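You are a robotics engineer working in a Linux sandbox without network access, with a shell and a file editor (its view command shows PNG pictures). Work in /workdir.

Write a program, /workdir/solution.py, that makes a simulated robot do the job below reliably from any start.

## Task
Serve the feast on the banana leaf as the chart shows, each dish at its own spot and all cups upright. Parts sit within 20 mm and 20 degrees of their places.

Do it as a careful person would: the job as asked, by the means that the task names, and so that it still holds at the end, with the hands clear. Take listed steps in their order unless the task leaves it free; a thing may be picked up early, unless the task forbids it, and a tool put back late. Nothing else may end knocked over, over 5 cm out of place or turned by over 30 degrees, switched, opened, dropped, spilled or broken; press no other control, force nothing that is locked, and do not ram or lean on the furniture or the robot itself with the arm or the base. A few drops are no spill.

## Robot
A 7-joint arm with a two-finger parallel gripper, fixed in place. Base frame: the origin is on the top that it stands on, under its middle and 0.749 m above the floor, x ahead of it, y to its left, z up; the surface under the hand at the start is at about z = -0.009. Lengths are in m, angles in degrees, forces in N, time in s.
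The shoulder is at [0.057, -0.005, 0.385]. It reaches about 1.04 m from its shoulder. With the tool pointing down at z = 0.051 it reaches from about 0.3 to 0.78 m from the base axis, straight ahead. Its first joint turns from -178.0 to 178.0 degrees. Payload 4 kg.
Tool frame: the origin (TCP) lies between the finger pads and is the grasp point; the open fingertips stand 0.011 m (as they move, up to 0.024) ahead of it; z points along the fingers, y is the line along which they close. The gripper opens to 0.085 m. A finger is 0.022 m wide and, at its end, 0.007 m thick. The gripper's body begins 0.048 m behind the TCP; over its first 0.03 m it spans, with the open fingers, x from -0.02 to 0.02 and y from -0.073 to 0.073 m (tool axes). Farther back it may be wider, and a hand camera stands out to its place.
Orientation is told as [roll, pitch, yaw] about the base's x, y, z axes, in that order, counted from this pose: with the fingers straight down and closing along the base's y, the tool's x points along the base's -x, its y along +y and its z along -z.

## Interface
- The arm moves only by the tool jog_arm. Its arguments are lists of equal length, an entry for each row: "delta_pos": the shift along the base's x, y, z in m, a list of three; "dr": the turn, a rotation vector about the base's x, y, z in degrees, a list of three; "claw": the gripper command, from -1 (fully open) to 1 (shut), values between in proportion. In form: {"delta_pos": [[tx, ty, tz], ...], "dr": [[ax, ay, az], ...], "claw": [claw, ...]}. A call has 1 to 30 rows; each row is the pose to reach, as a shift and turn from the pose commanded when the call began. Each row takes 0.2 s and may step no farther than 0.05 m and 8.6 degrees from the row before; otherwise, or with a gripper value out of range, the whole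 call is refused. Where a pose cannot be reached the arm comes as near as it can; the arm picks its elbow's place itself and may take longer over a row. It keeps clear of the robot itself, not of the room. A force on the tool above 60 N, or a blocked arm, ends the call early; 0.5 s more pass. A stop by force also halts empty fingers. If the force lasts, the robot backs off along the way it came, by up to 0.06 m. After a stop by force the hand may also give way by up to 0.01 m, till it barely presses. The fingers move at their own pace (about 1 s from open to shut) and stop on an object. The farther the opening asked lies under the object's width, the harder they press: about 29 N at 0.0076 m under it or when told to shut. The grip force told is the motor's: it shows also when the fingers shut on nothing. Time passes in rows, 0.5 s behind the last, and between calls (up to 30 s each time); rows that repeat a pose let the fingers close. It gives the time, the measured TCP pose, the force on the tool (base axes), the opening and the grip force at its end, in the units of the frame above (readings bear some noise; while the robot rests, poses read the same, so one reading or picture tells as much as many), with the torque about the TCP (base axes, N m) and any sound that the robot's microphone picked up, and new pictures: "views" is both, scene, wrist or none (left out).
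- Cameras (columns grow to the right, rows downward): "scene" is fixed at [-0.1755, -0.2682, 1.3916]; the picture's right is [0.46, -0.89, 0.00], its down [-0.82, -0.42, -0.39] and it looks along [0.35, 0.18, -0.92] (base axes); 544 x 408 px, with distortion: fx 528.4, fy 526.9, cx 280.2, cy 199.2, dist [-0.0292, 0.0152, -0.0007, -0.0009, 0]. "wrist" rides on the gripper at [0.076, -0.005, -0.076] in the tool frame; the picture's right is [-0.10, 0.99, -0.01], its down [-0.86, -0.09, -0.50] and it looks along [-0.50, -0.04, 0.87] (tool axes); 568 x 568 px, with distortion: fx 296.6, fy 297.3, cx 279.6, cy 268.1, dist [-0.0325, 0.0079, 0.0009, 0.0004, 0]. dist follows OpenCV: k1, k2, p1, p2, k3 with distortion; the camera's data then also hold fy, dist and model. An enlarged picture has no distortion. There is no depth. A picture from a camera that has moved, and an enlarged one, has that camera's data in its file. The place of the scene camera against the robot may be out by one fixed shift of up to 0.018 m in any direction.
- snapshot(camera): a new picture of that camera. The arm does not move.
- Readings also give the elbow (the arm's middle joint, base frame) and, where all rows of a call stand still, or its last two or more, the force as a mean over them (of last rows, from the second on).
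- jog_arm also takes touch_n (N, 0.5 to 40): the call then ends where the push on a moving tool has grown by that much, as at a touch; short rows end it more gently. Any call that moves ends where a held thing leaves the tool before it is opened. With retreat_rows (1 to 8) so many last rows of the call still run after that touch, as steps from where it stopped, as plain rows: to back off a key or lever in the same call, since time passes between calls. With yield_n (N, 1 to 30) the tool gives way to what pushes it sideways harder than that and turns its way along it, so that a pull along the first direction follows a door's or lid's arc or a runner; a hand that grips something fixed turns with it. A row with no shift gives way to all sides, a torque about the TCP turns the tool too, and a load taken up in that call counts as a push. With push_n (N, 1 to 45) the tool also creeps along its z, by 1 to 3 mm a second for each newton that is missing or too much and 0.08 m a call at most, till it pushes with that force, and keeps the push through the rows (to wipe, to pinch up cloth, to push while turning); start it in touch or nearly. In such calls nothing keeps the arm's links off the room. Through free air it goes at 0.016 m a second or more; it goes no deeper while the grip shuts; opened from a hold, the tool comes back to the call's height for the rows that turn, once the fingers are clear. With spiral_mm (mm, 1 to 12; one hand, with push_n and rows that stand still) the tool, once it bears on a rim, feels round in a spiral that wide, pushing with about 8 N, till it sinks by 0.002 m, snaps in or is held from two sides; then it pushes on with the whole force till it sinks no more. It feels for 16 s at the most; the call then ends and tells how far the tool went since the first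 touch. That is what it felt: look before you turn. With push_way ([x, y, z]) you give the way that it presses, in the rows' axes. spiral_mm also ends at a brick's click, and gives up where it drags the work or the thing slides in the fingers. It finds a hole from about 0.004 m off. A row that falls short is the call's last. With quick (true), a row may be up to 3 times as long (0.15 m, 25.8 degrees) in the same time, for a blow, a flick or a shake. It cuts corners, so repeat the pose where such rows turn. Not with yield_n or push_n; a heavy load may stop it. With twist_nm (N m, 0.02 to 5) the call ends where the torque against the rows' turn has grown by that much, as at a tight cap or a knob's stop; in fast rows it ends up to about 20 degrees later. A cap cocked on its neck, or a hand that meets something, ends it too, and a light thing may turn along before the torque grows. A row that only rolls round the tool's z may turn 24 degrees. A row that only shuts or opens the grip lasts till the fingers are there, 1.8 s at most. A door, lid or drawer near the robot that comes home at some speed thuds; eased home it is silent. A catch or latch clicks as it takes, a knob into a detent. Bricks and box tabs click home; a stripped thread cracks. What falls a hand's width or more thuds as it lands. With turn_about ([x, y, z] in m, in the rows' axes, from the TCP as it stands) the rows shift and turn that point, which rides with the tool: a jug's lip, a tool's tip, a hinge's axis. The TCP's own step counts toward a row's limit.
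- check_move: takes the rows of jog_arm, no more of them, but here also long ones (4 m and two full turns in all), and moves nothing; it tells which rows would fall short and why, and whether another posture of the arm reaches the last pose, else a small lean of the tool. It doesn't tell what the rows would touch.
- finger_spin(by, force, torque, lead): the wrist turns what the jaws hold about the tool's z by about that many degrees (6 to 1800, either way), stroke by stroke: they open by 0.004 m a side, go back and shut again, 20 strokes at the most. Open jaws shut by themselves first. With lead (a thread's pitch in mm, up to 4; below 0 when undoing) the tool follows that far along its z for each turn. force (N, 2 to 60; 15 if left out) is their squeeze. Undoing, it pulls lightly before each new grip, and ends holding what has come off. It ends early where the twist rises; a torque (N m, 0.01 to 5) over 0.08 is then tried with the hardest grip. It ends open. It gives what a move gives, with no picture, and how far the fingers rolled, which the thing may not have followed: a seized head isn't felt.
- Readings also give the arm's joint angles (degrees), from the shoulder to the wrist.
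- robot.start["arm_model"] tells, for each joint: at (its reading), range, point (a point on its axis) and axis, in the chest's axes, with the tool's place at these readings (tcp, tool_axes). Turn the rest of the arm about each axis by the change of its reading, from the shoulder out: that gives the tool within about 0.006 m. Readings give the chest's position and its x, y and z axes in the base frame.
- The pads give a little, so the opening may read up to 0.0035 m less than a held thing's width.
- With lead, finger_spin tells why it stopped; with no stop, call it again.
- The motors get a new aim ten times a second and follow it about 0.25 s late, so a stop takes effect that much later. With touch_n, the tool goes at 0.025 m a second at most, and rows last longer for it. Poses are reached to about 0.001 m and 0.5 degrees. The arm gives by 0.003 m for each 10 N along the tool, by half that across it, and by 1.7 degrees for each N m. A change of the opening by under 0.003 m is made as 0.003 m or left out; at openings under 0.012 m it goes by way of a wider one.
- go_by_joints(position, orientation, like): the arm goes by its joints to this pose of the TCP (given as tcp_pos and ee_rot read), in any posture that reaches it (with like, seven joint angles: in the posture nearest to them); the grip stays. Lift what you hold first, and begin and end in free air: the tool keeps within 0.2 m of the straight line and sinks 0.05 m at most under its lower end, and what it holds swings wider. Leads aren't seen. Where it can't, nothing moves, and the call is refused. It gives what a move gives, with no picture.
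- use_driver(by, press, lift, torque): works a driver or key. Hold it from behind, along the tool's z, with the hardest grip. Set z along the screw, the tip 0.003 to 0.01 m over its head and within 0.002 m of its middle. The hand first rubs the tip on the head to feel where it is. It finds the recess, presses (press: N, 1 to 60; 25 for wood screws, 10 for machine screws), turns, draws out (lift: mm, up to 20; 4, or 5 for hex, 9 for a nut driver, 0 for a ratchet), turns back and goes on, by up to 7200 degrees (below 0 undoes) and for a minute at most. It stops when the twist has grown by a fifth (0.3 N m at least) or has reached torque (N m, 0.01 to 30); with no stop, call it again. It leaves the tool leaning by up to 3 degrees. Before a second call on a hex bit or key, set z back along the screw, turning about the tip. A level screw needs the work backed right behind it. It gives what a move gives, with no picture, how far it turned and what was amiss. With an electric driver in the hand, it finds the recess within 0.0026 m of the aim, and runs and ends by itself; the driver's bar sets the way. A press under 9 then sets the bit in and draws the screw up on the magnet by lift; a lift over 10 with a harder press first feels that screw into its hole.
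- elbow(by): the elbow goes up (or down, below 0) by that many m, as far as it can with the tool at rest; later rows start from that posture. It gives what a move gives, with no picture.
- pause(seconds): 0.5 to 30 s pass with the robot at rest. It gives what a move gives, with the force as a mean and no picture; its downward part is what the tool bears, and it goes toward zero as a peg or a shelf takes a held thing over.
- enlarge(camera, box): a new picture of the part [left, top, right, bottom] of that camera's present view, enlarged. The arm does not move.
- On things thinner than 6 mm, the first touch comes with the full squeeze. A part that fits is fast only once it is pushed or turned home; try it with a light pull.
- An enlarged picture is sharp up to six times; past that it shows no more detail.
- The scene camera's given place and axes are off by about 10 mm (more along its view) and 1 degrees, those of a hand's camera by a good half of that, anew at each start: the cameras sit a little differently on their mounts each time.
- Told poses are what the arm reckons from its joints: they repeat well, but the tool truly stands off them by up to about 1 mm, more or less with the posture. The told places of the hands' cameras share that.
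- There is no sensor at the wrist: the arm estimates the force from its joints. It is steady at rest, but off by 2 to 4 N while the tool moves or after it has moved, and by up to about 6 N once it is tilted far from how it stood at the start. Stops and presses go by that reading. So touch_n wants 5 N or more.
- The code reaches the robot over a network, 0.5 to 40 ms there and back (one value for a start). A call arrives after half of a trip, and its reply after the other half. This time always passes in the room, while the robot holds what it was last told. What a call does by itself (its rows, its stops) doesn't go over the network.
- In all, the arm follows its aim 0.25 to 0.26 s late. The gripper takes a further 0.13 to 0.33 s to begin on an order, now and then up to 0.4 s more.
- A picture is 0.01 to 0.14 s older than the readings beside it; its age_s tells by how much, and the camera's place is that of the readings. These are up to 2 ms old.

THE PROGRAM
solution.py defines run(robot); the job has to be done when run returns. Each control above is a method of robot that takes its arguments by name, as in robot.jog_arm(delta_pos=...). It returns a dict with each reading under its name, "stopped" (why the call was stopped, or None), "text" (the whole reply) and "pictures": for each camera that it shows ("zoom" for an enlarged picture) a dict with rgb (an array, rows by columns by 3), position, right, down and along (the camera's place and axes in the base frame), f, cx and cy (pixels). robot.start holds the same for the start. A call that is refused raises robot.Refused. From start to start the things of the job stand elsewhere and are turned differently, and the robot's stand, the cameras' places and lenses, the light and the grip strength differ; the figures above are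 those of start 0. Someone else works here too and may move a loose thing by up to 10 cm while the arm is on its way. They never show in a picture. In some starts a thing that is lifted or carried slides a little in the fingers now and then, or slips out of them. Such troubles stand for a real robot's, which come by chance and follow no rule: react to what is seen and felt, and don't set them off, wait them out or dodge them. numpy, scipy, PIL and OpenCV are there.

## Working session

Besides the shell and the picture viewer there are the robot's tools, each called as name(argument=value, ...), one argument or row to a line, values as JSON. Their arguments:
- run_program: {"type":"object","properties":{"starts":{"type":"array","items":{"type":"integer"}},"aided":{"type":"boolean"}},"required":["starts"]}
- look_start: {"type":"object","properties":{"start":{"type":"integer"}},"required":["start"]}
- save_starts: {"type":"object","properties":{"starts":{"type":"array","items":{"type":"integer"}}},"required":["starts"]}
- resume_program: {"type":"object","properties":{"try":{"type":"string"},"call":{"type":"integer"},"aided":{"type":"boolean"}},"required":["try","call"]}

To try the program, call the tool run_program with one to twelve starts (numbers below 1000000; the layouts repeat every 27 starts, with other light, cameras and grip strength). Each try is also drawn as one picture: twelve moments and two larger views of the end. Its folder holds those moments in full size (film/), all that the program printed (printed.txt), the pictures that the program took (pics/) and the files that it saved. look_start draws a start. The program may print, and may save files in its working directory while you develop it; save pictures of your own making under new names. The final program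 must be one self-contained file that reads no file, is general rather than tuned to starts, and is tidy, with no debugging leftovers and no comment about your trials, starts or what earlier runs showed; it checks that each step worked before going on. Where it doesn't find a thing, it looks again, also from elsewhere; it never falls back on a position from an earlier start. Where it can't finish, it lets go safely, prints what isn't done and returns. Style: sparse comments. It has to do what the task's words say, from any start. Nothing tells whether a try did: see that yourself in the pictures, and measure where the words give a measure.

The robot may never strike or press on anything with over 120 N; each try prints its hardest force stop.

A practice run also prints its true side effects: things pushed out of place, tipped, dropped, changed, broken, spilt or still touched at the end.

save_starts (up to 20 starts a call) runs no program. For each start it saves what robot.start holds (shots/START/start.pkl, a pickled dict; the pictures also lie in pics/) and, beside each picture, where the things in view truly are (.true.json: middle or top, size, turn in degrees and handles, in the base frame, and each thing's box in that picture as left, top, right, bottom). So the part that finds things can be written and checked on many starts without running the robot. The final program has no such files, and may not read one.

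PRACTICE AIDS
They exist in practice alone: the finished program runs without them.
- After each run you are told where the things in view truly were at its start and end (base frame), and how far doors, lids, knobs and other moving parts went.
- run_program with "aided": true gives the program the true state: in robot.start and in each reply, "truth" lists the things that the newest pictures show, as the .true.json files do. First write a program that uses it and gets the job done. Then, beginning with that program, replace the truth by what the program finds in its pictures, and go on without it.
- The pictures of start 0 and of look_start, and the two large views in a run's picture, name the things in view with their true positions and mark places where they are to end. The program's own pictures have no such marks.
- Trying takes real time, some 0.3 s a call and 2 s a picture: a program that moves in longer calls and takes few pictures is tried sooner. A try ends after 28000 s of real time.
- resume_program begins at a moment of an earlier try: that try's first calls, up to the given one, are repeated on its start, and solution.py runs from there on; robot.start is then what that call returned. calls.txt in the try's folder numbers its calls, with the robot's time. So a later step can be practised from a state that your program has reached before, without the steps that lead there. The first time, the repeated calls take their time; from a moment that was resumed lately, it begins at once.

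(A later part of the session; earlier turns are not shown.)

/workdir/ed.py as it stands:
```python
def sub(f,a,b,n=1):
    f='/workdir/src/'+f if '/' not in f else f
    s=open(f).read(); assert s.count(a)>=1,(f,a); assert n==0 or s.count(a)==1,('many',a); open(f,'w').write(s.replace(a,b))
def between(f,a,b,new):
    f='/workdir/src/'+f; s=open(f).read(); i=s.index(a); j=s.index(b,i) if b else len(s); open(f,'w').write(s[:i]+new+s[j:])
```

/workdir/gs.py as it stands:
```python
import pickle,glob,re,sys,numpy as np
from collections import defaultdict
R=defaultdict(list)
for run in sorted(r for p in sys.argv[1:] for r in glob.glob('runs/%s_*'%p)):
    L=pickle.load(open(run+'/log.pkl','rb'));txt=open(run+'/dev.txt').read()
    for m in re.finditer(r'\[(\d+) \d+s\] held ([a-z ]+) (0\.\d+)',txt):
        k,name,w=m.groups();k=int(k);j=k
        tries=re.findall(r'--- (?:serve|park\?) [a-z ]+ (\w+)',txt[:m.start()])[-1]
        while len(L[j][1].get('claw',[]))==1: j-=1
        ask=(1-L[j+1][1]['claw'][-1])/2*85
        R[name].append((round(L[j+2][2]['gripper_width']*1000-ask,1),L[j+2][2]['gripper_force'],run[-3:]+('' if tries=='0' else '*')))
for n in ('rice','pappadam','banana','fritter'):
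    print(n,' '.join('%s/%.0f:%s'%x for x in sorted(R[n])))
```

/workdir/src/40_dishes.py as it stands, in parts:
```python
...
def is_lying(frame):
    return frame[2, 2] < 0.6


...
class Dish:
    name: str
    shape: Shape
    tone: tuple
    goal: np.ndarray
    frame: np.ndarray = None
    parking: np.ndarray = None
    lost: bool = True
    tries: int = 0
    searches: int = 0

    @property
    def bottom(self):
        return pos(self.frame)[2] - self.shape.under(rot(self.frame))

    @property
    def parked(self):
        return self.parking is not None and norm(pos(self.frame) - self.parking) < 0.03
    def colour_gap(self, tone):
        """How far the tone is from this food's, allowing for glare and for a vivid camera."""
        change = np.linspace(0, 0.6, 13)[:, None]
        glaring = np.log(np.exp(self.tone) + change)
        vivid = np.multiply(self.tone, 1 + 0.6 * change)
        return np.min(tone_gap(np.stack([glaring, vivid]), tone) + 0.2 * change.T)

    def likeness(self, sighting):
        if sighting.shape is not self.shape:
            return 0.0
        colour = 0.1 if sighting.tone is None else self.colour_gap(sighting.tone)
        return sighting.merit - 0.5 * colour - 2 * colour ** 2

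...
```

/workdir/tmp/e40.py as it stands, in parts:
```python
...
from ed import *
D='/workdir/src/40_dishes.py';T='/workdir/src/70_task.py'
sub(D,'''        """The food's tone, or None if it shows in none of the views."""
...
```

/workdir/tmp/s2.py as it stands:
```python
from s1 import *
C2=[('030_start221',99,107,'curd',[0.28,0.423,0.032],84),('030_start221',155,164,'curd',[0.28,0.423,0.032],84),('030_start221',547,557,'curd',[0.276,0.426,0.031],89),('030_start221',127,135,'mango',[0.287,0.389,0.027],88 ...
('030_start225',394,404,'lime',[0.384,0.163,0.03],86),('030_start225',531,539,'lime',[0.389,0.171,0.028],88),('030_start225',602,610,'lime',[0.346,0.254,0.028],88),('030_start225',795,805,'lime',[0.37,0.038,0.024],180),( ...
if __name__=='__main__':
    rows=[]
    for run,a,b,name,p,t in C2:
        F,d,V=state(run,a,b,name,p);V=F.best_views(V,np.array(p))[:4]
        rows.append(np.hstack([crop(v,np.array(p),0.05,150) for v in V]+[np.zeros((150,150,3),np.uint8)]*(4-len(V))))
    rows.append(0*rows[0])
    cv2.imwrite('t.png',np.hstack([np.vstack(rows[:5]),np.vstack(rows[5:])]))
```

```bash
cd /workdir && python3 - <<'E'
from ed import *
D='/workdir/src/40_dishes.py'
sub(D,"    parking: np.ndarray = None\n    lost: bool = True\n","    lost: bool = True\n    parking: np.ndarray = None\n")
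E
./build.sh && cd tmp && OMP_NUM_THREADS=1 python3 s1.py
```

```text
2035 solution.py
219 240 pumpk T67 V5 37s e3 t67 a8 m0.85 l0.78 | e241 t59 a-90 m0.28 l0.21 | e301 t54 a-87 m0.27 l0.20
219 251 pumpk T67 V4 27s e3 t69 a6 m0.87 l0.80 | e14 t40 a16 m0.55 l0.33 | e107 t106 a-1 m0.43 l0.36
219 334 rice T102 V5 27s e1 t108 a162 m0.93 l0.91 | e14 t16 a-40 m0.76 l0.72 | e231 t56 a-174 m0.42 l0.07
219 436 pumpk T180 V4 26s e4 t171 a36 m0.83 l0.76 | e219 t2 a160 m0.74 l0.13 | e217 t13 a-82 m0.72 l0.11
222 249 curd T0 V4 29s e3 t5 a67 m0.93 l0.93 | e140 t82 a146 m0.45 l0.38 | e99 t88 a39 m0.38 l0.31
222 445 pappa T57 V5 23s e1 t54 a-102 m0.98 l0.92 | e356 t78 a178 m0.60 l-0.03 | e378 t78 a-168 m0.55 l-0.07
222 700 curd T68 V5 36s e2 t72 a45 m0.82 l0.75 | e151 t5 a86 m0.76 l0.64 | e42 t69 a-47 m0.50 l0.43
235 331 jagge T89 V5 30s e481 t39 a164 m0.77 l0.70 | e25 t50 a94 m0.74 l0.67 | e3 t90 a-2 m0.71 l0.64
231 290 jagge T89 V5 35s e348 t44 a-91 m0.69 l0.62 | e2 t91 a97 m0.65 l0.58 | e361 t88 a130 m0.39 l0.32
217 0 milk  T89 V19 73s e1 t91 a-173 m0.70 l0.63 | e322 t54 a179 m0.48 l0.41 | e23 t38 a86 m0.52 l0.41
217 45 milk  T89 V4 31s e1 t91 a-173 m0.86 l0.79 | e23 t73 a84 m0.43 l0.36 | e16 t104 a6 m0.40 l0.33
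225 0 milk  T89 V19 70s e4 t96 a92 m0.63 l0.56 | e673 t52 a-28 m0.39 l0.33 | e320 t104 a101 m0.31 l0.24
225 42 milk  T89 V4 33s e2 t89 a-88 m0.81 l0.74 | e17 t56 a-2 m0.46 l0.39 | e217 t56 a94 m0.39 l0.32
240 0 jagge T89 V19 67s e3 t90 a-175 m0.60 l0.53 | e14 t82 a29 m0.46 l0.39 | e67 t93 a4 m0.32 l0.25
240 41 jagge T89 V4 31s e2 t90 a-175 m0.79 l0.72 | e70 t90 a94 m0.39 l0.32 | e36 t24 a32 m0.37 l0.18
```

```bash
cd /workdir/tmp && cat > s4.py <<'E'
from s2 import *
if __name__=='__main__':
    from multiprocessing import Pool
    cv2.setNumThreads(0)
    for l in Pool(2).imap(go,C2): print(l,flush=True)
E
OMP_NUM_THREADS=1 python3 s4.py
```

```text
221 99 curd T84 V4 25s e1 t85 a96 m0.71 l0.64 | e40 t106 a-86 m0.45 l0.38 | e50 t128 a-119 m0.48 l0.41
221 155 curd T84 V4 25s e1 t85 a97 m0.69 l0.62 | e40 t102 a179 m0.46 l0.39 | e52 t131 a-111 m0.47 l0.40
221 547 curd T89 V4 29s e3 t89 a99 m0.80 l0.73 | e185 t38 a-144 m0.46 l0.39 | e170 t104 a41 m0.38 l0.31
221 127 mango T88 V4 26s e2 t87 a101 m0.70 l0.63 | e50 t22 a-149 m0.40 l-0.23
225 394 lime T86 V4 25s e2 t86 a-28 m0.74 l0.67 | e83 t59 a110 m0.40 l0.33 | e44 t90 a89 m0.40 l0.33
225 531 lime T88 V4 26s e1 t88 a-26 m0.78 l0.71 | e50 t87 a82 m0.44 l0.37 | e40 t46 a-176 m0.57 l0.35
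225 602 lime T88 V4 22s e2 t88 a-88 m0.80 l0.73 | e185 t99 a-165 m0.57 l0.50 | e156 t39 a-90 m0.58 l0.41
225 795 lime T180 V4 25s e2 t178 a-25 m0.99 l0.92 | e58 t68 a174 m0.44 l0.37 | e55 t106 a-175 m0.39 l0.32
221 585 curd T180 V5 31s e3 t177 a-24 m0.88 l0.81
```

```bash
cd /workdir && python3 - <<'E'
from ed import *
D='/workdir/src/40_dishes.py'
sub(D,"        colour = 0.1 if sighting.tone is None else self.colour_gap(sighting.tone)\n","        colour = 0.2 - 0.1 * is_lying(sighting.frame) if sighting.tone is None else self.colour_gap(sighting.tone)\n")
E
./build.sh && rm -rf tmp/src_034 && cp -r src tmp/src_034
```

```text
2035 solution.py
```

run_program(
  starts=[271,272,276,277,278,279,281,283,284,290,294,295],
  aided=true,
)

```text
start 271: the program ran to its end; ended at 917 s after 301 calls; force stops 0; side effects: sadya rice1 broken; sadya pappadam broken; picture: runs/034_start271/film.png
truly, at the start (base frame, m): thoran cup middle [0.257, -0.3, 0.023], turned 129.0 degrees; curd relish cup middle [0.415, 0.243, 0.025], turned -131.0 degrees; beetroot relish cup middle [0.565, -0.195, 0.023], turned -19.0 degrees; avial cup middle [0.302, 0.307, 0.023], turned -33.0 degrees; fried bean cup middle [0.497, 0.426, 0.023], turned -77.0 degrees; pumpkin curry cup middle [0.465, -0.345, 0.023], turned 126.0 degrees; ginger pickle cup middle [0.256, 0.418, 0.02], turned 33.0 degrees; mango pickle cup middle [0.323, -0.147, 0.022], turned -59.0 degrees; lime pickle cup middle [0.365, -0.331, 0.02], turned 141.0 degrees; jaggery payasam tumbler middle [0.341, 0.39, 0.036], turned 65.0 degrees; red rice mound middle [0.206, 0.302, 0.026], turned -76.0 degrees; red rice mound middle [0.383, 0.136, 0.028], turned -15.0 degrees; small pappadam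 middle [0.248, -0.217, 0.018], turned -140.0 degrees; rice fritter middle [0.334, 0.235, 0.024], turned -35.0 degrees; jaggery banana chunk middle [0.452, 0.518, 0.006], turned 38.0 degrees; jaggery banana chunk middle [0.162, -0.286, 0.006], turned 127.0 degrees
truly, at the end (base frame, m): thoran cup middle [0.456, -0.056, 0.025], turned 109.0 degrees; curd relish cup middle [0.452, 0.072, 0.025], turned -158.0 degrees; beetroot relish cup middle [0.453, 0.006, 0.025], turned -56.0 degrees; avial cup middle [0.456, -0.12, 0.025], turned -102.0 degrees; fried bean cup middle [0.388, -0.058, 0.025], turned -125.0 degrees; pumpkin curry cup middle [0.39, -0.122, 0.025], turned 142.0 degrees; ginger pickle cup middle [0.429, 0.184, 0.022], turned 2.0 degrees; mango pickle cup middle [0.449, 0.131, 0.022], turned -17.0 degrees; lime pickle cup middle [0.394, 0.129, 0.022], turned -155.0 degrees; jaggery payasam tumbler middle [0.285, -0.124, 0.037], turned -15.0 degrees; milk payasam tumbler middle [0.114, -0.163, 0.019], turned -87.0 degrees; red rice mound middle [0.305, 0.079, 0.028], turned -129.0 degrees; red rice mound middle [0.305, 0.011, 0.028], turned -42.0 degrees; small pappadam middle [0.285, 0.148, 0.02], turned -63.0 degrees; rice fritter middle [0.381, 0.038, 0.024], turned -63.0 degrees; jaggery banana chunk middle [0.386, 0.222, 0.019], turned 1.0 degrees
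Not served: milk payasam.

start 272: the program ran to its end; ended at 1062 s after 400 calls; force stops 0; side effects: sadya banana broken; picture: runs/034_start272/film.png
truly, at the start (base frame, m): thoran cup middle [0.521, -0.171, 0.017], turned 115.0 degrees; curd relish cup middle [0.303, 0.339, 0.019], turned -13.0 degrees; beetroot relish cup middle [0.522, 0.1, 0.019], turned -87.0 degrees; avial cup middle [0.054, 0.313, 0.017], turned -25.0 degrees; pumpkin curry cup middle [0.7, 0.038, 0.017], turned 59.0 degrees; ginger pickle cup middle [-0.056, 0.324, 0.015], turned 18.0 degrees; mango pickle cup middle [0.585, -0.072, 0.015], turned 110.0 degrees; lime pickle cup middle [-0.005, 0.36, 0.015], turned 61.0 degrees; jaggery payasam tumbler middle [0.182, 0.406, 0.03], turned 5.0 degrees; milk payasam tumbler middle [0.423, 0.065, 0.031], turned 156.0 degrees; red rice mound middle [0.169, 0.472, 0.021], turned 43.0 degrees; red rice mound middle [0.326, 0.209, 0.023], turned -132.0 degrees; small pappadam middle [0.141, 0.343, 0.012], turned -18.0 degrees; rice fritter middle [0.433, -0.033, 0.017], turned -165.0 degrees; jaggery banana chunk middle [0.112, 0.429, 0.012], turned -171.0 degrees; jaggery banana chunk middle [0.56, -0.244, 0.001], turned 53.0 degrees
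truly, at the end (base frame, m): thoran cup middle [0.478, 0.139, 0.019], turned 150.0 degrees; curd relish cup middle [0.399, 0.236, 0.019], turned -32.0 degrees; beetroot relish cup middle [0.438, 0.187, 0.019], turned -52.0 degrees; avial cup middle [0.516, 0.09, 0.019], turned -108.0 degrees; fried bean cup middle [0.429, 0.099, 0.019], turned -163.0 degrees; pumpkin curry cup middle [0.466, 0.051, 0.019], turned 70.0 degrees; ginger pickle cup middle [0.317, 0.31, 0.016], turned 125.0 degrees; mango pickle cup middle [0.363, 0.28, 0.016], turned 146.0 degrees; lime pickle cup middle [0.319, 0.246, 0.016], turned 16.0 degrees; jaggery payasam tumbler middle [0.385, -0.014, 0.031], turned -68.0 degrees; milk payasam tumbler middle [0.347, 0.035, 0.031], turned 146.0 degrees; red rice mound middle [0.28, 0.156, 0.022], turned 19.0 degrees; red rice mound middle [0.321, 0.105, 0.022], turned -141.0 degrees; small pappadam middle [0.225, 0.197, 0.014], turned -41.0 degrees; rice fritter middle [0.363, 0.17, 0.018], turned -124.0 degrees; jaggery banana chunk middle [0.261, 0.315, 0.014], turned 128.0 degrees
The feast is served.

start 276: the program ran to its end; ended at 1527 s after 655 calls; force stops 0; side effects: sadya rice1 broken; sadya banana broken; picture: runs/034_start276/film.png
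truly, at the start (base frame, m): thoran cup middle [0.425, 0.088, 0.02], turned 123.0 degrees; curd relish cup middle [0.614, 0.121, 0.019], turned -109.0 degrees; beetroot relish cup middle [0.254, -0.461, 0.019], turned -124.0 degrees; avial cup middle [0.57, 0.016, 0.019], turned -138.0 degrees; fried bean cup middle [0.072, -0.338, 0.019], turned 62.0 degrees; pumpkin curry cup middle [0.048, -0.175, 0.019], turned 118.0 degrees; ginger pickle cup middle [0.509, 0.114, 0.016], turned -69.0 degrees; mango pickle cup middle [0.155, -0.222, 0.018], turned -119.0 degrees; lime pickle cup middle [0.472, 0.263, 0.016], turned 123.0 degrees; jaggery payasam tumbler middle [0.619, 0.184, 0.031], turned -146.0 degrees; milk payasam tumbler middle [0.276, -0.306, 0.033], turned 57.0 degrees; red rice mound middle [0.344, -0.041, 0.024], turned -45.0 degrees; red rice mound middle [0.425, -0.076, 0.024], turned -22.0 degrees; small pappadam middle [0.076, -0.466, 0.013], turned -129.0 degrees; rice fritter middle [0.173, -0.395, 0.018], turned 110.0 degrees; jaggery banana chunk middle [0.681, 0.121, 0.013], turned 81.0 degrees
truly, at the end (base frame, m): thoran cup middle [0.335, -0.25, 0.021], turned 71.0 degrees; curd relish cup middle [0.417, -0.148, 0.021], turned -144.0 degrees; beetroot relish cup middle [0.375, -0.198, 0.021], turned -84.0 degrees; avial cup middle [0.293, -0.299, 0.021], turned 162.0 degrees; fried bean cup middle [0.282, -0.205, 0.021], turned 101.0 degrees; pumpkin curry cup middle [0.239, -0.257, 0.021], turned 61.0 degrees; ginger pickle cup middle [0.475, -0.046, 0.018], turned -84.0 degrees; mango pickle cup middle [0.456, -0.103, 0.018], turned -69.0 degrees; lime pickle cup middle [0.412, -0.064, 0.018], turned 79.0 degrees; jaggery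 payasam tumbler middle [0.158, -0.187, 0.033], turned 131.0 degrees; milk payasam tumbler middle [0.199, -0.138, 0.033], turned 123.0 degrees; red rice mound middle [0.31, -0.044, 0.024], turned -53.0 degrees; red rice mound middle [0.264, -0.096, 0.024], turned -32.0 degrees; small pappadam middle [0.34, 0.023, 0.015], turned -35.0 degrees; rice fritter middle [0.34, -0.126, 0.02], turned -142.0 degrees; jaggery banana chunk middle [0.469, 0.011, 0.015], turned 50.0 degrees
The feast is served.

start 277: the program ran to its end; ended at 806 s after 294 calls; force stops 0; side effects: none; picture: runs/034_start277/film.png
truly, at the start (base frame, m): thoran cup middle [0.179, -0.213, 0.02], turned -36.0 degrees; curd relish cup middle [0.712, 0.078, 0.02], turned 48.0 degrees; beetroot relish cup middle [0.232, -0.06, 0.022], turned 59.0 degrees; avial cup middle [0.169, -0.122, 0.02], turned 55.0 degrees; fried bean cup middle [0.642, 0.145, 0.02], turned 38.0 degrees; pumpkin curry cup middle [0.781, 0.135, 0.02], turned 63.0 degrees; ginger pickle cup middle [0.642, 0.336, 0.017], turned -44.0 degrees; mango pickle cup middle [0.31, -0.099, 0.019], turned -154.0 degrees; lime pickle cup middle [0.728, 0.262, 0.017], turned -156.0 degrees; jaggery payasam tumbler middle [0.858, 0.163, 0.034], turned -165.0 degrees; milk payasam tumbler middle [0.293, -0.418, 0.034], turned 51.0 degrees; red rice mound middle [0.655, 0.0, 0.026], turned -163.0 degrees; red rice mound middle [0.71, 0.182, 0.023], turned 134.0 degrees; small pappadam middle [0.351, -0.268, 0.016], turned 19.0 degrees; rice fritter middle [0.228, -0.282, 0.019], turned 20.0 degrees; jaggery banana chunk middle [0.59, 0.12, 0.015], turned 145.0 degrees
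truly, at the end (base frame, m): thoran cup middle [0.439, -0.201, 0.022], turned 76.0 degrees; curd relish cup middle [0.548, -0.111, 0.022], turned 27.0 degrees; beetroot relish cup middle [0.494, -0.157, 0.022], turned -115.0 degrees; avial cup middle [0.382, -0.244, 0.022], turned -77.0 degrees; fried bean cup middle [0.391, -0.143, 0.022], turned 2.0 degrees; pumpkin curry cup middle [0.338, -0.187, 0.022], turned -17.0 degrees; ginger pickle cup middle [0.635, -0.015, 0.019], turned -76.0 degrees; mango pickle cup middle [0.601, -0.071, 0.019], turned -115.0 degrees; lime pickle cup middle [0.561, -0.022, 0.019], turned 156.0 degrees; jaggery payasam tumbler middle [0.264, -0.097, 0.036], turned -126.0 degrees; milk payasam tumbler middle [0.32, -0.053, 0.036], turned 101.0 degrees; red rice mound middle [0.399, -0.029, 0.026], turned -174.0 degrees; red rice mound middle [0.457, 0.023, 0.026], turned 118.0 degrees; small pappadam middle [0.505, 0.087, 0.016], turned 73.0 degrees; rice fritter middle [0.472, -0.072, 0.021], turned 73.0 degrees; jaggery banana chunk middle [0.638, 0.046, 0.015], turned 40.0 degrees
The feast is served.

start 278: the program ran to its end; ended at 1579 s after 476 calls; force stops 0; side effects: none; picture: runs/034_start278/film.png
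truly, at the start (base frame, m): thoran cup middle [0.275, 0.494, 0.022], turned -46.0 degrees; curd relish cup middle [0.263, -0.13, 0.02], turned 94.0 degrees; beetroot relish cup middle [0.198, -0.064, 0.02], turned -112.0 degrees; avial cup middle [0.53, -0.035, 0.02], turned 20.0 degrees; fried bean cup middle [0.327, 0.554, 0.02], turned 154.0 degrees; pumpkin curry cup middle [0.402, 0.657, 0.02], turned 40.0 degrees; ginger pickle cup middle [0.232, 0.692, 0.017], turned 80.0 degrees; mango pickle cup middle [0.485, -0.084, 0.017], turned -98.0 degrees; lime pickle cup middle [0.187, 0.644, 0.017], turned 140.0 degrees; jaggery payasam tumbler middle [0.448, 0.608, 0.033], turned 144.0 degrees; milk payasam tumbler middle [0.29, 0.116, 0.035], turned -87.0 degrees; red rice mound middle [0.334, 0.315, 0.026], turned -176.0 degrees; red rice mound middle [0.327, 0.411, 0.026], turned -1.0 degrees; small pappadam middle [0.155, 0.131, 0.014], turned 78.0 degrees; rice fritter middle [0.327, -0.031, 0.019], turned 18.0 degrees; jaggery banana chunk middle [0.117, 0.696, 0.014], turned 88.0 degrees
truly, at the end (base frame, m): thoran cup middle [0.434, 0.182, 0.022], turned -71.0 degrees; curd relish cup middle [0.419, 0.321, 0.022], turned -128.0 degrees; beetroot relish cup middle [0.426, 0.251, 0.022], turned 38.0 degrees; avial cup middle [0.44, 0.114, 0.022], turned 47.0 degrees; fried bean cup middle [0.361, 0.176, 0.022], turned 114.0 degrees; pumpkin curry cup middle [0.367, 0.107, 0.022], turned 44.0 degrees; ginger pickle cup middle [0.388, 0.439, 0.019], turned 87.0 degrees; mango pickle cup middle [0.414, 0.384, 0.019], turned 32.0 degrees; lime pickle cup middle [0.355, 0.379, 0.019], turned 116.0 degrees; jaggery payasam tumbler middle [0.255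, 0.097, 0.035], turned 58.0 degrees; milk payasam tumbler middle [0.249, 0.165, 0.035], turned -71.0 degrees; red rice mound middle [0.269, 0.245, 0.026], turned -174.0 degrees; red rice mound middle [0.261, 0.318, 0.026], turned -6.0 degrees; small pappadam middle [0.235, 0.39, 0.016], turned 174.0 degrees; rice fritter middle [0.347, 0.279, 0.021], turned 52.0 degrees; jaggery banana chunk middle [0.34, 0.477, 0.016], turned 96.0 degrees
Not served: banana.

start 279: the program ran to its end; ended at 860 s after 299 calls; force stops 0; side effects: none; picture: runs/034_start279/film.png
truly, at the start (base frame, m): thoran cup middle [0.347, 0.29, 0.025], turned -148.0 degrees; curd relish cup middle [0.214, 0.187, 0.025], turned 72.0 degrees; beetroot relish cup middle [0.566, -0.332, 0.025], turned -94.0 degrees; avial cup middle [0.294, 0.202, 0.025], turned -25.0 degrees; fried bean cup middle [0.255, -0.23, 0.027], turned -25.0 degrees; pumpkin curry cup middle [0.408, 0.2, 0.025], turned -147.0 degrees; ginger pickle cup middle [0.309, -0.312, 0.022], turned 121.0 degrees; mango pickle cup middle [0.456, -0.357, 0.022], turned -117.0 degrees; lime pickle cup middle [0.134, 0.338, 0.022], turned -53.0 degrees; jaggery payasam tumbler middle [0.307, 0.129, 0.041], turned 66.0 degrees; milk payasam tumbler middle [0.418, -0.552, 0.022], turned -178.0 degrees; red rice mound middle [0.34, -0.445, 0.029], turned 81.0 degrees; red rice mound middle [0.274, 0.267, 0.029], turned -122.0 degrees; small pappadam middle [0.221, -0.524, 0.008], turned -11.0 degrees; rice fritter middle [0.404, 0.069, 0.026], turned -31.0 degrees; jaggery banana chunk middle [0.202, 0.298, 0.019], turned 162.0 degrees
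truly, at the end (base frame, m): thoran cup middle [0.447, -0.158, 0.027], turned 139.0 degrees; curd relish cup middle [0.435, -0.022, 0.027], turned 156.0 degrees; beetroot relish cup middle [0.442, -0.09, 0.027], turned -111.0 degrees; avial cup middle [0.453, -0.226, 0.027], turned -100.0 degrees; fried bean cup middle [0.376, -0.164, 0.027], turned 1.0 degrees; pumpkin curry cup middle [0.379, -0.232, 0.027], turned 143.0 degrees; ginger pickle cup middle [0.406, 0.098, 0.024], turned -127.0 degrees; mango pickle cup middle [0.431, 0.043, 0.024], turned -70.0 degrees; lime pickle cup middle [0.372, 0.037, 0.024], turned -124.0 degrees; jaggery payasam tumbler middle [0.269, -0.242, 0.041], turned -13.0 degrees; milk payasam tumbler middle [0.264, -0.172, 0.041], turned 133.0 degrees; red rice mound middle [0.282, -0.091, 0.031], turned 109.0 degrees; red rice mound middle [0.276, -0.021, 0.031], turned -174.0 degrees; small pappadam middle [0.253, 0.052, 0.021], turned -24.0 degrees; rice fritter middle [0.363, -0.06, 0.026], turned -57.0 degrees; jaggery banana chunk middle [0.358, 0.137, 0.021], turned 94.0 degrees
The feast is served.

start 281: the program ran to its end; ended at 793 s after 317 calls; force stops 0; side effects: none; picture: runs/034_start281/film.png
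truly, at the start (base frame, m): thoran cup middle [0.337, 0.516, 0.019], turned 55.0 degrees; curd relish cup middle [0.422, 0.527, 0.018], turned -84.0 degrees; beetroot relish cup middle [0.503, 0.036, 0.017], turned 162.0 degrees; avial cup middle [0.443, 0.609, 0.017], turned -151.0 degrees; fried bean cup middle [0.283, 0.17, 0.019], turned -38.0 degrees; pumpkin curry cup middle [0.299, -0.052, 0.017], turned -53.0 degrees; ginger pickle cup middle [0.195, 0.705, 0.003], turned 110.0 degrees; mango pickle cup middle [0.291, 0.057, 0.014], turned -168.0 degrees; lime pickle cup middle [0.463, -0.045, 0.014], turned 118.0 degrees; jaggery payasam tumbler middle [0.557, 0.621, 0.03], turned 158.0 degrees; milk payasam tumbler middle [0.474, -0.127, 0.03], turned 83.0 degrees; red rice mound middle [0.354, 0.32, 0.022], turned -178.0 degrees; red rice mound middle [0.322, 0.621, 0.02], turned -7.0 degrees; small pappadam middle [0.27, -0.136, 0.003], turned -3.0 degrees; rice fritter middle [0.498, 0.688, 0.016], turned 131.0 degrees; jaggery banana chunk middle [0.508, 0.517, 0.011], turned 106.0 degrees
truly, at the end (base frame, m): thoran cup middle [0.46, 0.188, 0.019], turned 65.0 degrees; curd relish cup middle [0.473, 0.321, 0.019], turned -59.0 degrees; beetroot relish cup middle [0.466, 0.254, 0.019], turned -159.0 degrees; avial cup middle [0.453, 0.121, 0.019], turned 178.0 degrees; fried bean cup middle [0.391, 0.193, 0.019], turned -58.0 degrees; pumpkin curry cup middle [0.382, 0.125, 0.019], turned -29.0 degrees; ginger pickle cup middle [0.46, 0.445, 0.016], turned 74.0 degrees; mango pickle cup middle [0.478, 0.385, 0.016], turned -85.0 degrees; lime pickle cup middle [0.418, 0.391, 0.016], turned 175.0 degrees; jaggery payasam tumbler middle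 [0.274, 0.137, 0.032], turned 31.0 degrees; milk payasam tumbler middle [0.28, 0.204, 0.032], turned 137.0 degrees; red rice mound middle [0.313, 0.277, 0.022], turned -172.0 degrees; red rice mound middle [0.319, 0.349, 0.022], turned -19.0 degrees; small pappadam middle [0.307, 0.423, 0.013], turned 58.0 degrees; rice fritter middle [0.394, 0.296, 0.018], turned 120.0 degrees; jaggery banana chunk middle [0.422, 0.488, 0.013], turned 85.0 degrees
The feast is served.

start 283: the program ran to its end; ended at 738 s after 268 calls; force stops 0; side effects: none; picture: runs/034_start283/film.png
truly, at the start (base frame, m): thoran cup middle [0.285, 0.352, 0.018], turned 27.0 degrees; curd relish cup middle [0.216, 0.194, 0.018], turned -137.0 degrees; beetroot relish cup middle [0.274, 0.128, 0.018], turned 172.0 degrees; avial cup middle [0.772, -0.059, 0.018], turned 63.0 degrees; fried bean cup middle [0.587, -0.36, 0.006], turned -31.0 degrees; pumpkin curry cup middle [0.328, 0.216, 0.018], turned -165.0 degrees; ginger pickle cup middle [0.806, -0.184, 0.015], turned -16.0 degrees; mango pickle cup middle [0.157, 0.094, 0.015], turned -140.0 degrees; lime pickle cup middle [0.635, -0.208, 0.015], turned 7.0 degrees; jaggery payasam tumbler middle [0.239, 0.255, 0.031], turned -169.0 degrees; milk payasam tumbler middle [0.856, -0.098, 0.031], turned -3.0 degrees; red rice mound middle [0.388, 0.074, 0.023], turned -3.0 degrees; red rice mound middle [0.736, -0.229, 0.021], turned -28.0 degrees; small pappadam middle [0.887, -0.238, 0.001], turned -26.0 degrees; rice fritter middle [0.416, 0.2, 0.018], turned -119.0 degrees; jaggery banana chunk middle [0.31, 0.298, 0.011], turned -12.0 degrees
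truly, at the end (base frame, m): thoran cup middle [0.642, 0.004, 0.02], turned -108.0 degrees; curd relish cup middle [0.539, 0.091, 0.02], turned 26.0 degrees; beetroot relish cup middle [0.591, 0.046, 0.02], turned 106.0 degrees; avial cup middle [0.693, -0.039, 0.02], turned 28.0 degrees; fried bean cup middle [0.596, -0.05, 0.02], turned -10.0 degrees; pumpkin curry cup middle [0.648, -0.093, 0.02], turned 153.0 degrees; ginger pickle cup middle [0.436, 0.152, 0.017], turned 72.0 degrees; mango pickle cup middle [0.491, 0.132, 0.017], turned 36.0 degrees; lime pickle cup middle [0.453, 0.087, 0.017], turned 53.0 degrees; jaggery payasam tumbler middle [0.577, -0.176, 0.033], turned 121.0 degrees; milk payasam tumbler middle [0.526, -0.133, 0.033], turned -15.0 degrees; red rice mound middle [0.429, -0.016, 0.023], turned -24.0 degrees; red rice mound middle [0.485, -0.064, 0.023], turned -15.0 degrees; small pappadam middle [0.363, 0.016, 0.014], turned 151.0 degrees; rice fritter middle [0.516, 0.014, 0.019], turned -143.0 degrees; jaggery banana chunk middle [0.376, 0.146, 0.013], turned -131.0 degrees
The feast is served.

start 284: the program ran to its end; ended at 2039 s after 895 calls; force stops 0; side effects: sadya rice1 broken; sadya banana broken; picture: runs/034_start284/film.png
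truly, at the start (base frame, m): thoran cup middle [0.022, 0.52, 0.019], turned -5.0 degrees; curd relish cup middle [0.423, -0.046, 0.019], turned 11.0 degrees; beetroot relish cup middle [0.004, 0.406, 0.019], turned -15.0 degrees; avial cup middle [0.224, 0.009, 0.019], turned 82.0 degrees; fried bean cup middle [-0.013, 0.587, 0.019], turned 59.0 degrees; pumpkin curry cup middle [0.549, 0.151, 0.019], turned -25.0 degrees; ginger pickle cup middle [-0.085, 0.464, 0.015], turned 110.0 degrees; mango pickle cup middle [-0.204, 0.392, 0.015], turned -3.0 degrees; lime pickle cup middle [0.366, 0.0, 0.015], turned -25.0 degrees; jaggery payasam tumbler middle [0.094, 0.569, 0.032], turned -2.0 degrees; milk payasam tumbler middle [0.464, -0.111, 0.032], turned 13.0 degrees; red rice mound middle [-0.077, 0.366, 0.022], turned 126.0 degrees; red rice mound middle [0.202, 0.341, 0.024], turned -120.0 degrees; small pappadam middle [0.334, 0.181, 0.015], turned 1.0 degrees; rice fritter middle [0.507, 0.042, 0.017], turned 139.0 degrees; jaggery banana chunk middle [-0.154, 0.34, 0.012], turned -119.0 degrees
truly, at the end (base frame, m): thoran cup middle [0.359, 0.237, 0.021], turned -61.0 degrees; curd relish cup middle [0.262, 0.334, 0.021], turned 91.0 degrees; beetroot relish cup middle [0.31, 0.285, 0.021], turned -41.0 degrees; avial cup middle [0.408, 0.19, 0.021], turned 34.0 degrees; fried bean cup middle [0.31, 0.186, 0.021], turned -8.0 degrees; pumpkin curry cup middle [0.359, 0.138, 0.021], turned 37.0 degrees; ginger pickle cup middle [0.158, 0.404, 0.017], turned 79.0 degrees; mango pickle cup middle [0.214, 0.378, 0.017], turned -88.0 degrees; lime pickle cup middle [0.173, 0.334, 0.017], turned 54.0 degrees; jaggery payasam tumbler middle [0.278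, 0.059, 0.034], turned -77.0 degrees; milk payasam tumbler middle [0.23, 0.105, 0.034], turned 75.0 degrees; red rice mound middle [0.192, 0.178, 0.024], turned 51.0 degrees; red rice mound middle [0.141, 0.229, 0.024], turned -89.0 degrees; small pappadam middle [0.076, 0.267, 0.015], turned 85.0 degrees; rice fritter middle [0.23, 0.254, 0.02], turned -175.0 degrees; jaggery banana chunk middle [0.098, 0.401, 0.014], turned -134.0 degrees
The feast is served.

start 290: the program ran to its end; ended at 843 s after 315 calls; force stops 0; side effects: none; picture: runs/034_start290/film.png
truly, at the start (base frame, m): thoran cup middle [0.224, 0.432, 0.024], turned 170.0 degrees; curd relish cup middle [0.115, 0.418, 0.024], turned 0.0 degrees; beetroot relish cup middle [0.638, 0.14, 0.024], turned 58.0 degrees; avial cup middle [0.569, -0.126, 0.024], turned -108.0 degrees; fried bean cup middle [0.393, -0.066, 0.024], turned 97.0 degrees; pumpkin curry cup middle [0.1, 0.327, 0.024], turned -119.0 degrees; ginger pickle cup middle [0.678, 0.024, 0.021], turned 67.0 degrees; mango pickle cup middle [0.128, 0.528, 0.021], turned -11.0 degrees; lime pickle cup middle [0.501, -0.06, 0.021], turned 48.0 degrees; jaggery payasam tumbler middle [0.164, 0.293, 0.038], turned -79.0 degrees; milk payasam tumbler middle [0.627, -0.179, 0.024], turned 148.0 degrees; red rice mound middle [-0.112, 0.269, 0.021], turned -164.0 degrees; red rice mound middle [0.349, 0.226, 0.029], turned 58.0 degrees; small pappadam middle [0.485, -0.214, 0.018], turned -16.0 degrees; rice fritter middle [0.034, 0.254, 0.023], turned -68.0 degrees; jaggery banana chunk middle [-0.073, 0.375, 0.018], turned -93.0 degrees
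truly, at the end (base frame, m): thoran cup middle [0.456, 0.178, 0.025], turned 139.0 degrees; curd relish cup middle [0.363, 0.258, 0.025], turned -44.0 degrees; beetroot relish cup middle [0.409, 0.218, 0.025], turned 77.0 degrees; avial cup middle [0.501, 0.137, 0.025], turned -85.0 degrees; fried bean cup middle [0.412, 0.128, 0.025], turned 162.0 degrees; pumpkin curry cup middle [0.46, 0.088, 0.025], turned 169.0 degrees; ginger pickle cup middle [0.268, 0.316, 0.023], turned 129.0 degrees; mango pickle cup middle [0.32, 0.296, 0.023], turned -39.0 degrees; lime pickle cup middle [0.284, 0.253, 0.023], turned 120.0 degrees; jaggery payasam tumbler middle [0.394, 0.013, 0.038], turned -153.0 degrees; milk payasam tumbler middle [0.347, 0.054, 0.038], turned 170.0 degrees; red rice mound middle [0.26, 0.16, 0.029], turned 85.0 degrees; red rice mound middle [0.312, 0.118, 0.029], turned 49.0 degrees; small pappadam middle [0.199, 0.188, 0.02], turned 63.0 degrees; rice fritter middle [0.341, 0.185, 0.025], turned -110.0 degrees; jaggery banana chunk middle [0.215, 0.31, 0.02], turned -131.0 degrees
The feast is served.

start 294: the program ran to its end; ended at 824 s after 288 calls; force stops 0; side effects: none; picture: runs/034_start294/film.png
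truly, at the start (base frame, m): thoran cup middle [0.446, 0.41, 0.017], turned 151.0 degrees; curd relish cup middle [0.266, -0.231, 0.017], turned 147.0 degrees; beetroot relish cup middle [0.437, 0.514, 0.017], turned -172.0 degrees; avial cup middle [0.302, 0.361, 0.017], turned -35.0 degrees; fried bean cup middle [0.52, -0.125, 0.017], turned 32.0 degrees; pumpkin curry cup middle [0.208, -0.144, 0.017], turned 19.0 degrees; ginger pickle cup middle [0.183, 0.44, 0.014], turned 35.0 degrees; mango pickle cup middle [0.312, -0.095, 0.016], turned -41.0 degrees; lime pickle cup middle [0.459, -0.203, 0.014], turned -134.0 degrees; jaggery payasam tumbler middle [0.058, 0.501, 0.013], turned 94.0 degrees; milk payasam tumbler middle [0.442, -0.317, 0.03], turned 139.0 degrees; red rice mound middle [0.355, 0.164, 0.022], turned -26.0 degrees; red rice mound middle [0.412, 0.584, 0.015], turned 82.0 degrees; small pappadam middle [0.377, -0.353, 0.004], turned -117.0 degrees; rice fritter middle [0.368, 0.48, 0.016], turned 118.0 degrees; jaggery banana chunk middle [0.34, 0.306, 0.013], turned -174.0 degrees
truly, at the end (base frame, m): thoran cup middle [0.462, 0.014, 0.019], turned 102.0 degrees; curd relish cup middle [0.447, 0.142, 0.019], turned -142.0 degrees; beetroot relish cup middle [0.453, 0.079, 0.019], turned 174.0 degrees; avial cup middle [0.471, -0.049, 0.019], turned -99.0 degrees; fried bean cup middle [0.394, 0.007, 0.019], turned 85.0 degrees; pumpkin curry cup middle [0.401, -0.057, 0.019], turned 42.0 degrees; ginger pickle cup middle [0.415, 0.255, 0.016], turned -7.0 degrees; mango pickle cup middle [0.441, 0.203, 0.016], turned 9.0 degrees; lime pickle cup middle [0.383, 0.196, 0.016], turned -72.0 degrees; jaggery payasam tumbler middle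 [0.298, -0.068, 0.032], turned -16.0 degrees; milk payasam tumbler middle [0.29, -0.005, 0.032], turned 177.0 degrees; red rice mound middle [0.298, 0.139, 0.022], turned -23.0 degrees; red rice mound middle [0.305, 0.071, 0.022], turned 98.0 degrees; small pappadam middle [0.273, 0.206, 0.014], turned -104.0 degrees; rice fritter middle [0.379, 0.103, 0.018], turned 80.0 degrees; jaggery banana chunk middle [0.37, 0.289, 0.013], turned -174.0 degrees
The feast is served.

start 295: the program ran to its end; ended at 848 s after 310 calls; force stops 0; side effects: none; picture: runs/034_start295/film.png
truly, at the start (base frame, m): thoran cup middle [0.202, -0.361, 0.023], turned 132.0 degrees; avial cup middle [0.498, -0.275, 0.023], turned -107.0 degrees; fried bean cup middle [0.167, 0.232, 0.023], turned -87.0 degrees; pumpkin curry cup middle [0.387, 0.235, 0.023], turned -107.0 degrees; ginger pickle cup middle [0.305, -0.357, 0.02], turned -93.0 degrees; lime pickle cup middle [0.487, -0.417, 0.02], turned 75.0 degrees; jaggery payasam tumbler middle [0.39, 0.102, 0.038], turned -64.0 degrees; milk payasam tumbler middle [0.446, -0.456, 0.036], turned 105.0 degrees; red rice mound middle [0.242, 0.324, 0.026], turned 58.0 degrees; red rice mound middle [0.324, -0.454, 0.026], turned 91.0 degrees; small pappadam middle [0.298, -0.122, 0.019], turned 72.0 degrees; rice fritter middle [0.169, 0.326, 0.022], turned -102.0 degrees; jaggery banana chunk middle [0.076, 0.282, 0.006], turned 11.0 degrees; jaggery banana chunk middle [0.191, -0.269, 0.017], turned -62.0 degrees; small banana middle [0.405, -0.257, 0.022], turned -73.0 degrees; feast chart middle [0.579, -0.002, 0.137], turned -84.0 degrees
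truly, at the end (base frame, m): thoran cup middle [0.442, -0.127, 0.025], turned -178.0 degrees; curd relish cup middle [0.428, 0.007, 0.025], turned 99.0 degrees; beetroot relish cup middle [0.438, -0.061, 0.025], turned -108.0 degrees; avial cup middle [0.45, -0.196, 0.025], turned -136.0 degrees; fried bean cup middle [0.371, -0.136, 0.025], turned -142.0 degrees; pumpkin curry cup middle [0.379, -0.202, 0.025], turned -173.0 degrees; ginger pickle cup middle [0.396, 0.124, 0.022], turned -12.0 degrees; mango pickle cup middle [0.424, 0.069, 0.022], turned -26.0 degrees; lime pickle cup middle [0.364, 0.062, 0.022], turned 68.0 degrees; jaggery payasam tumbler middle [0.272, -0.21, 0.038], turned -123.0 degrees; milk payasam tumbler middle [0.263, -0.149, 0.038], turned 117.0 degrees; red rice mound middle [0.274, 0.003, 0.028], turned 0.0 degrees; red rice mound middle [0.28, -0.069, 0.028], turned 132.0 degrees; small pappadam middle [0.247, 0.072, 0.019], turned 113.0 degrees; rice fritter middle [0.359, -0.034, 0.024], turned 171.0 degrees; jaggery banana chunk middle [0.35, 0.16, 0.019], turned -84.0 degrees
The feast is served.
```

```bash
cd /workdir; python3 ev.py 034 | cut -c1-200; python3 gs.py 034
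```

```text
034_start271 302 calls 916.9 s {'held': 17, 'no route': 9, 'recover': 2}
    mm 197.4 milk payasam | tilt 89.0 milk payasam | yaw 0.4 banana* | Not served: milk payasam.
034_start272 401 calls 1062.4 s {'held': 25, 'TRAVEL STOPPED': 6, 'parked at': 4, 'no route': 2, 'SLIPPED': 1, 'recover': 1}
    mm 2.2 ginger | tilt 0.0 thoran | yaw 0.9 chunk | The feast is served.
034_start276 656 calls 1527.2 s {'held': 19, 'PICK FAILED': 4, 'recover': 10, 'SLIPPED': 1, 'resurvey': 1}
    mm 3.4 banana* | tilt 0.0 thoran | yaw 0.6 chunk | The feast is served.
034_start277 295 calls 805.8 s {'held': 20, 'CARRY STOP': 1, 'SLIPPED': 1, 'recover': 2}
    mm 5.6 rice | tilt 0.0 banana* | yaw 0.4 banana* | The feast is served.
034_start278 477 calls 1579.0 s {'TRAVEL STOPPED': 1, 'held': 18, 'recover': 10, 'resurvey': 3}
    mm 999.0 banana LOST | tilt 0.0 thoran | yaw 0.5 chunk | Not served: banana.
034_start279 300 calls 860.3 s {'held': 19, 'no route': 1, 'parked at': 1}
    mm 2.4 rice | tilt 0.0 thoran | yaw 0.3 chunk | The feast is served.
034_start281 318 calls 792.7 s {'held': 18, 'PICK FAILED': 1, 'recover': 1}
    mm 2.5 pumpkin | tilt 0.0 thoran | yaw 0.7 chunk* | The feast is served.
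034_start283 269 calls 737.9 s {'held': 18}
    mm 1.9 chunk | tilt 0.0 thoran | yaw 1.1 banana* | The feast is served.
034_start284 896 calls 2039.0 s {'held': 23, 'SLIPPED': 4, 'recover': 16, 'PICK FAILED': 6, 'CARRY STOP': 1, 'resurvey': 2, 'TRAVEL STOPPED': 3}
    mm 6.6 banana* | tilt 0.0 banana* | yaw 8.7 banana* | The feast is served.
034_start290 316 calls 843.0 s {'held': 21, 'parked at': 2}
    mm 2.8 rice | tilt 0.0 thoran | yaw 0.4 chunk | The feast is served.
034_start294 289 calls 823.7 s {'held': 18}
    mm 2.7 avial | tilt 0.0 chunk* | yaw 0.4 chunk | The feast is served.
034_start295 311 calls 848.4 s {'held': 19}
    mm 4.2 jaggery payasam | tilt 0.0 thoran | yaw 0.4 banana* | The feast is served.
rice -0.1/0:271 0.2/0:284 0.3/17:272 0.7/0:276 1.1/21:272 1.8/10:284 1.8/10:284* 1.9/14:277 2.1/6:281 2.2/7:283 2.3/13:276 2.7/4:295 2.7/5:295 2.9/16:278 3.0/9:283 3.1/7:279 3.1/8:281* 3.1/9:294 3.1/10:290 3.1/19:277 3.1/24:271 3.3/17:278 3.4/9:294 3.5/7:279 3.6/11:290
pappadam 1.5/8:284 2.7/7:290* 3.0/22:272* 3.0/23:272* 3.1/10:277 3.5/18:278 3.6/7:279 3.9/13:283 4.0/10:290* 4.0/13:294 4.1/21:276 4.4/8:295 4.4/10:281 8.6/1:271
banana -1.2/9:272 -0.3/0:276* -0.1/0:284* -0.1/0:284* 0.0/1:272* 0.0/2:272* 0.2/0:284* 0.5/0:276* 1.3/8:271 2.2/9:277 2.4/6:283 2.4/9:290 2.4/16:278 2.7/7:290* 2.7/7:290* 3.5/10:279 3.7/9:281 4.1/9:295 4.4/14:294
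fritter -0.1/0:276 -0.0/1:283 0.1/1:272 0.2/0:277 0.2/0:294 0.3/0:290 0.3/0:278 0.3/1:279 0.4/0:284* 0.4/1:281 0.6/1:271 0.9/0:295
```

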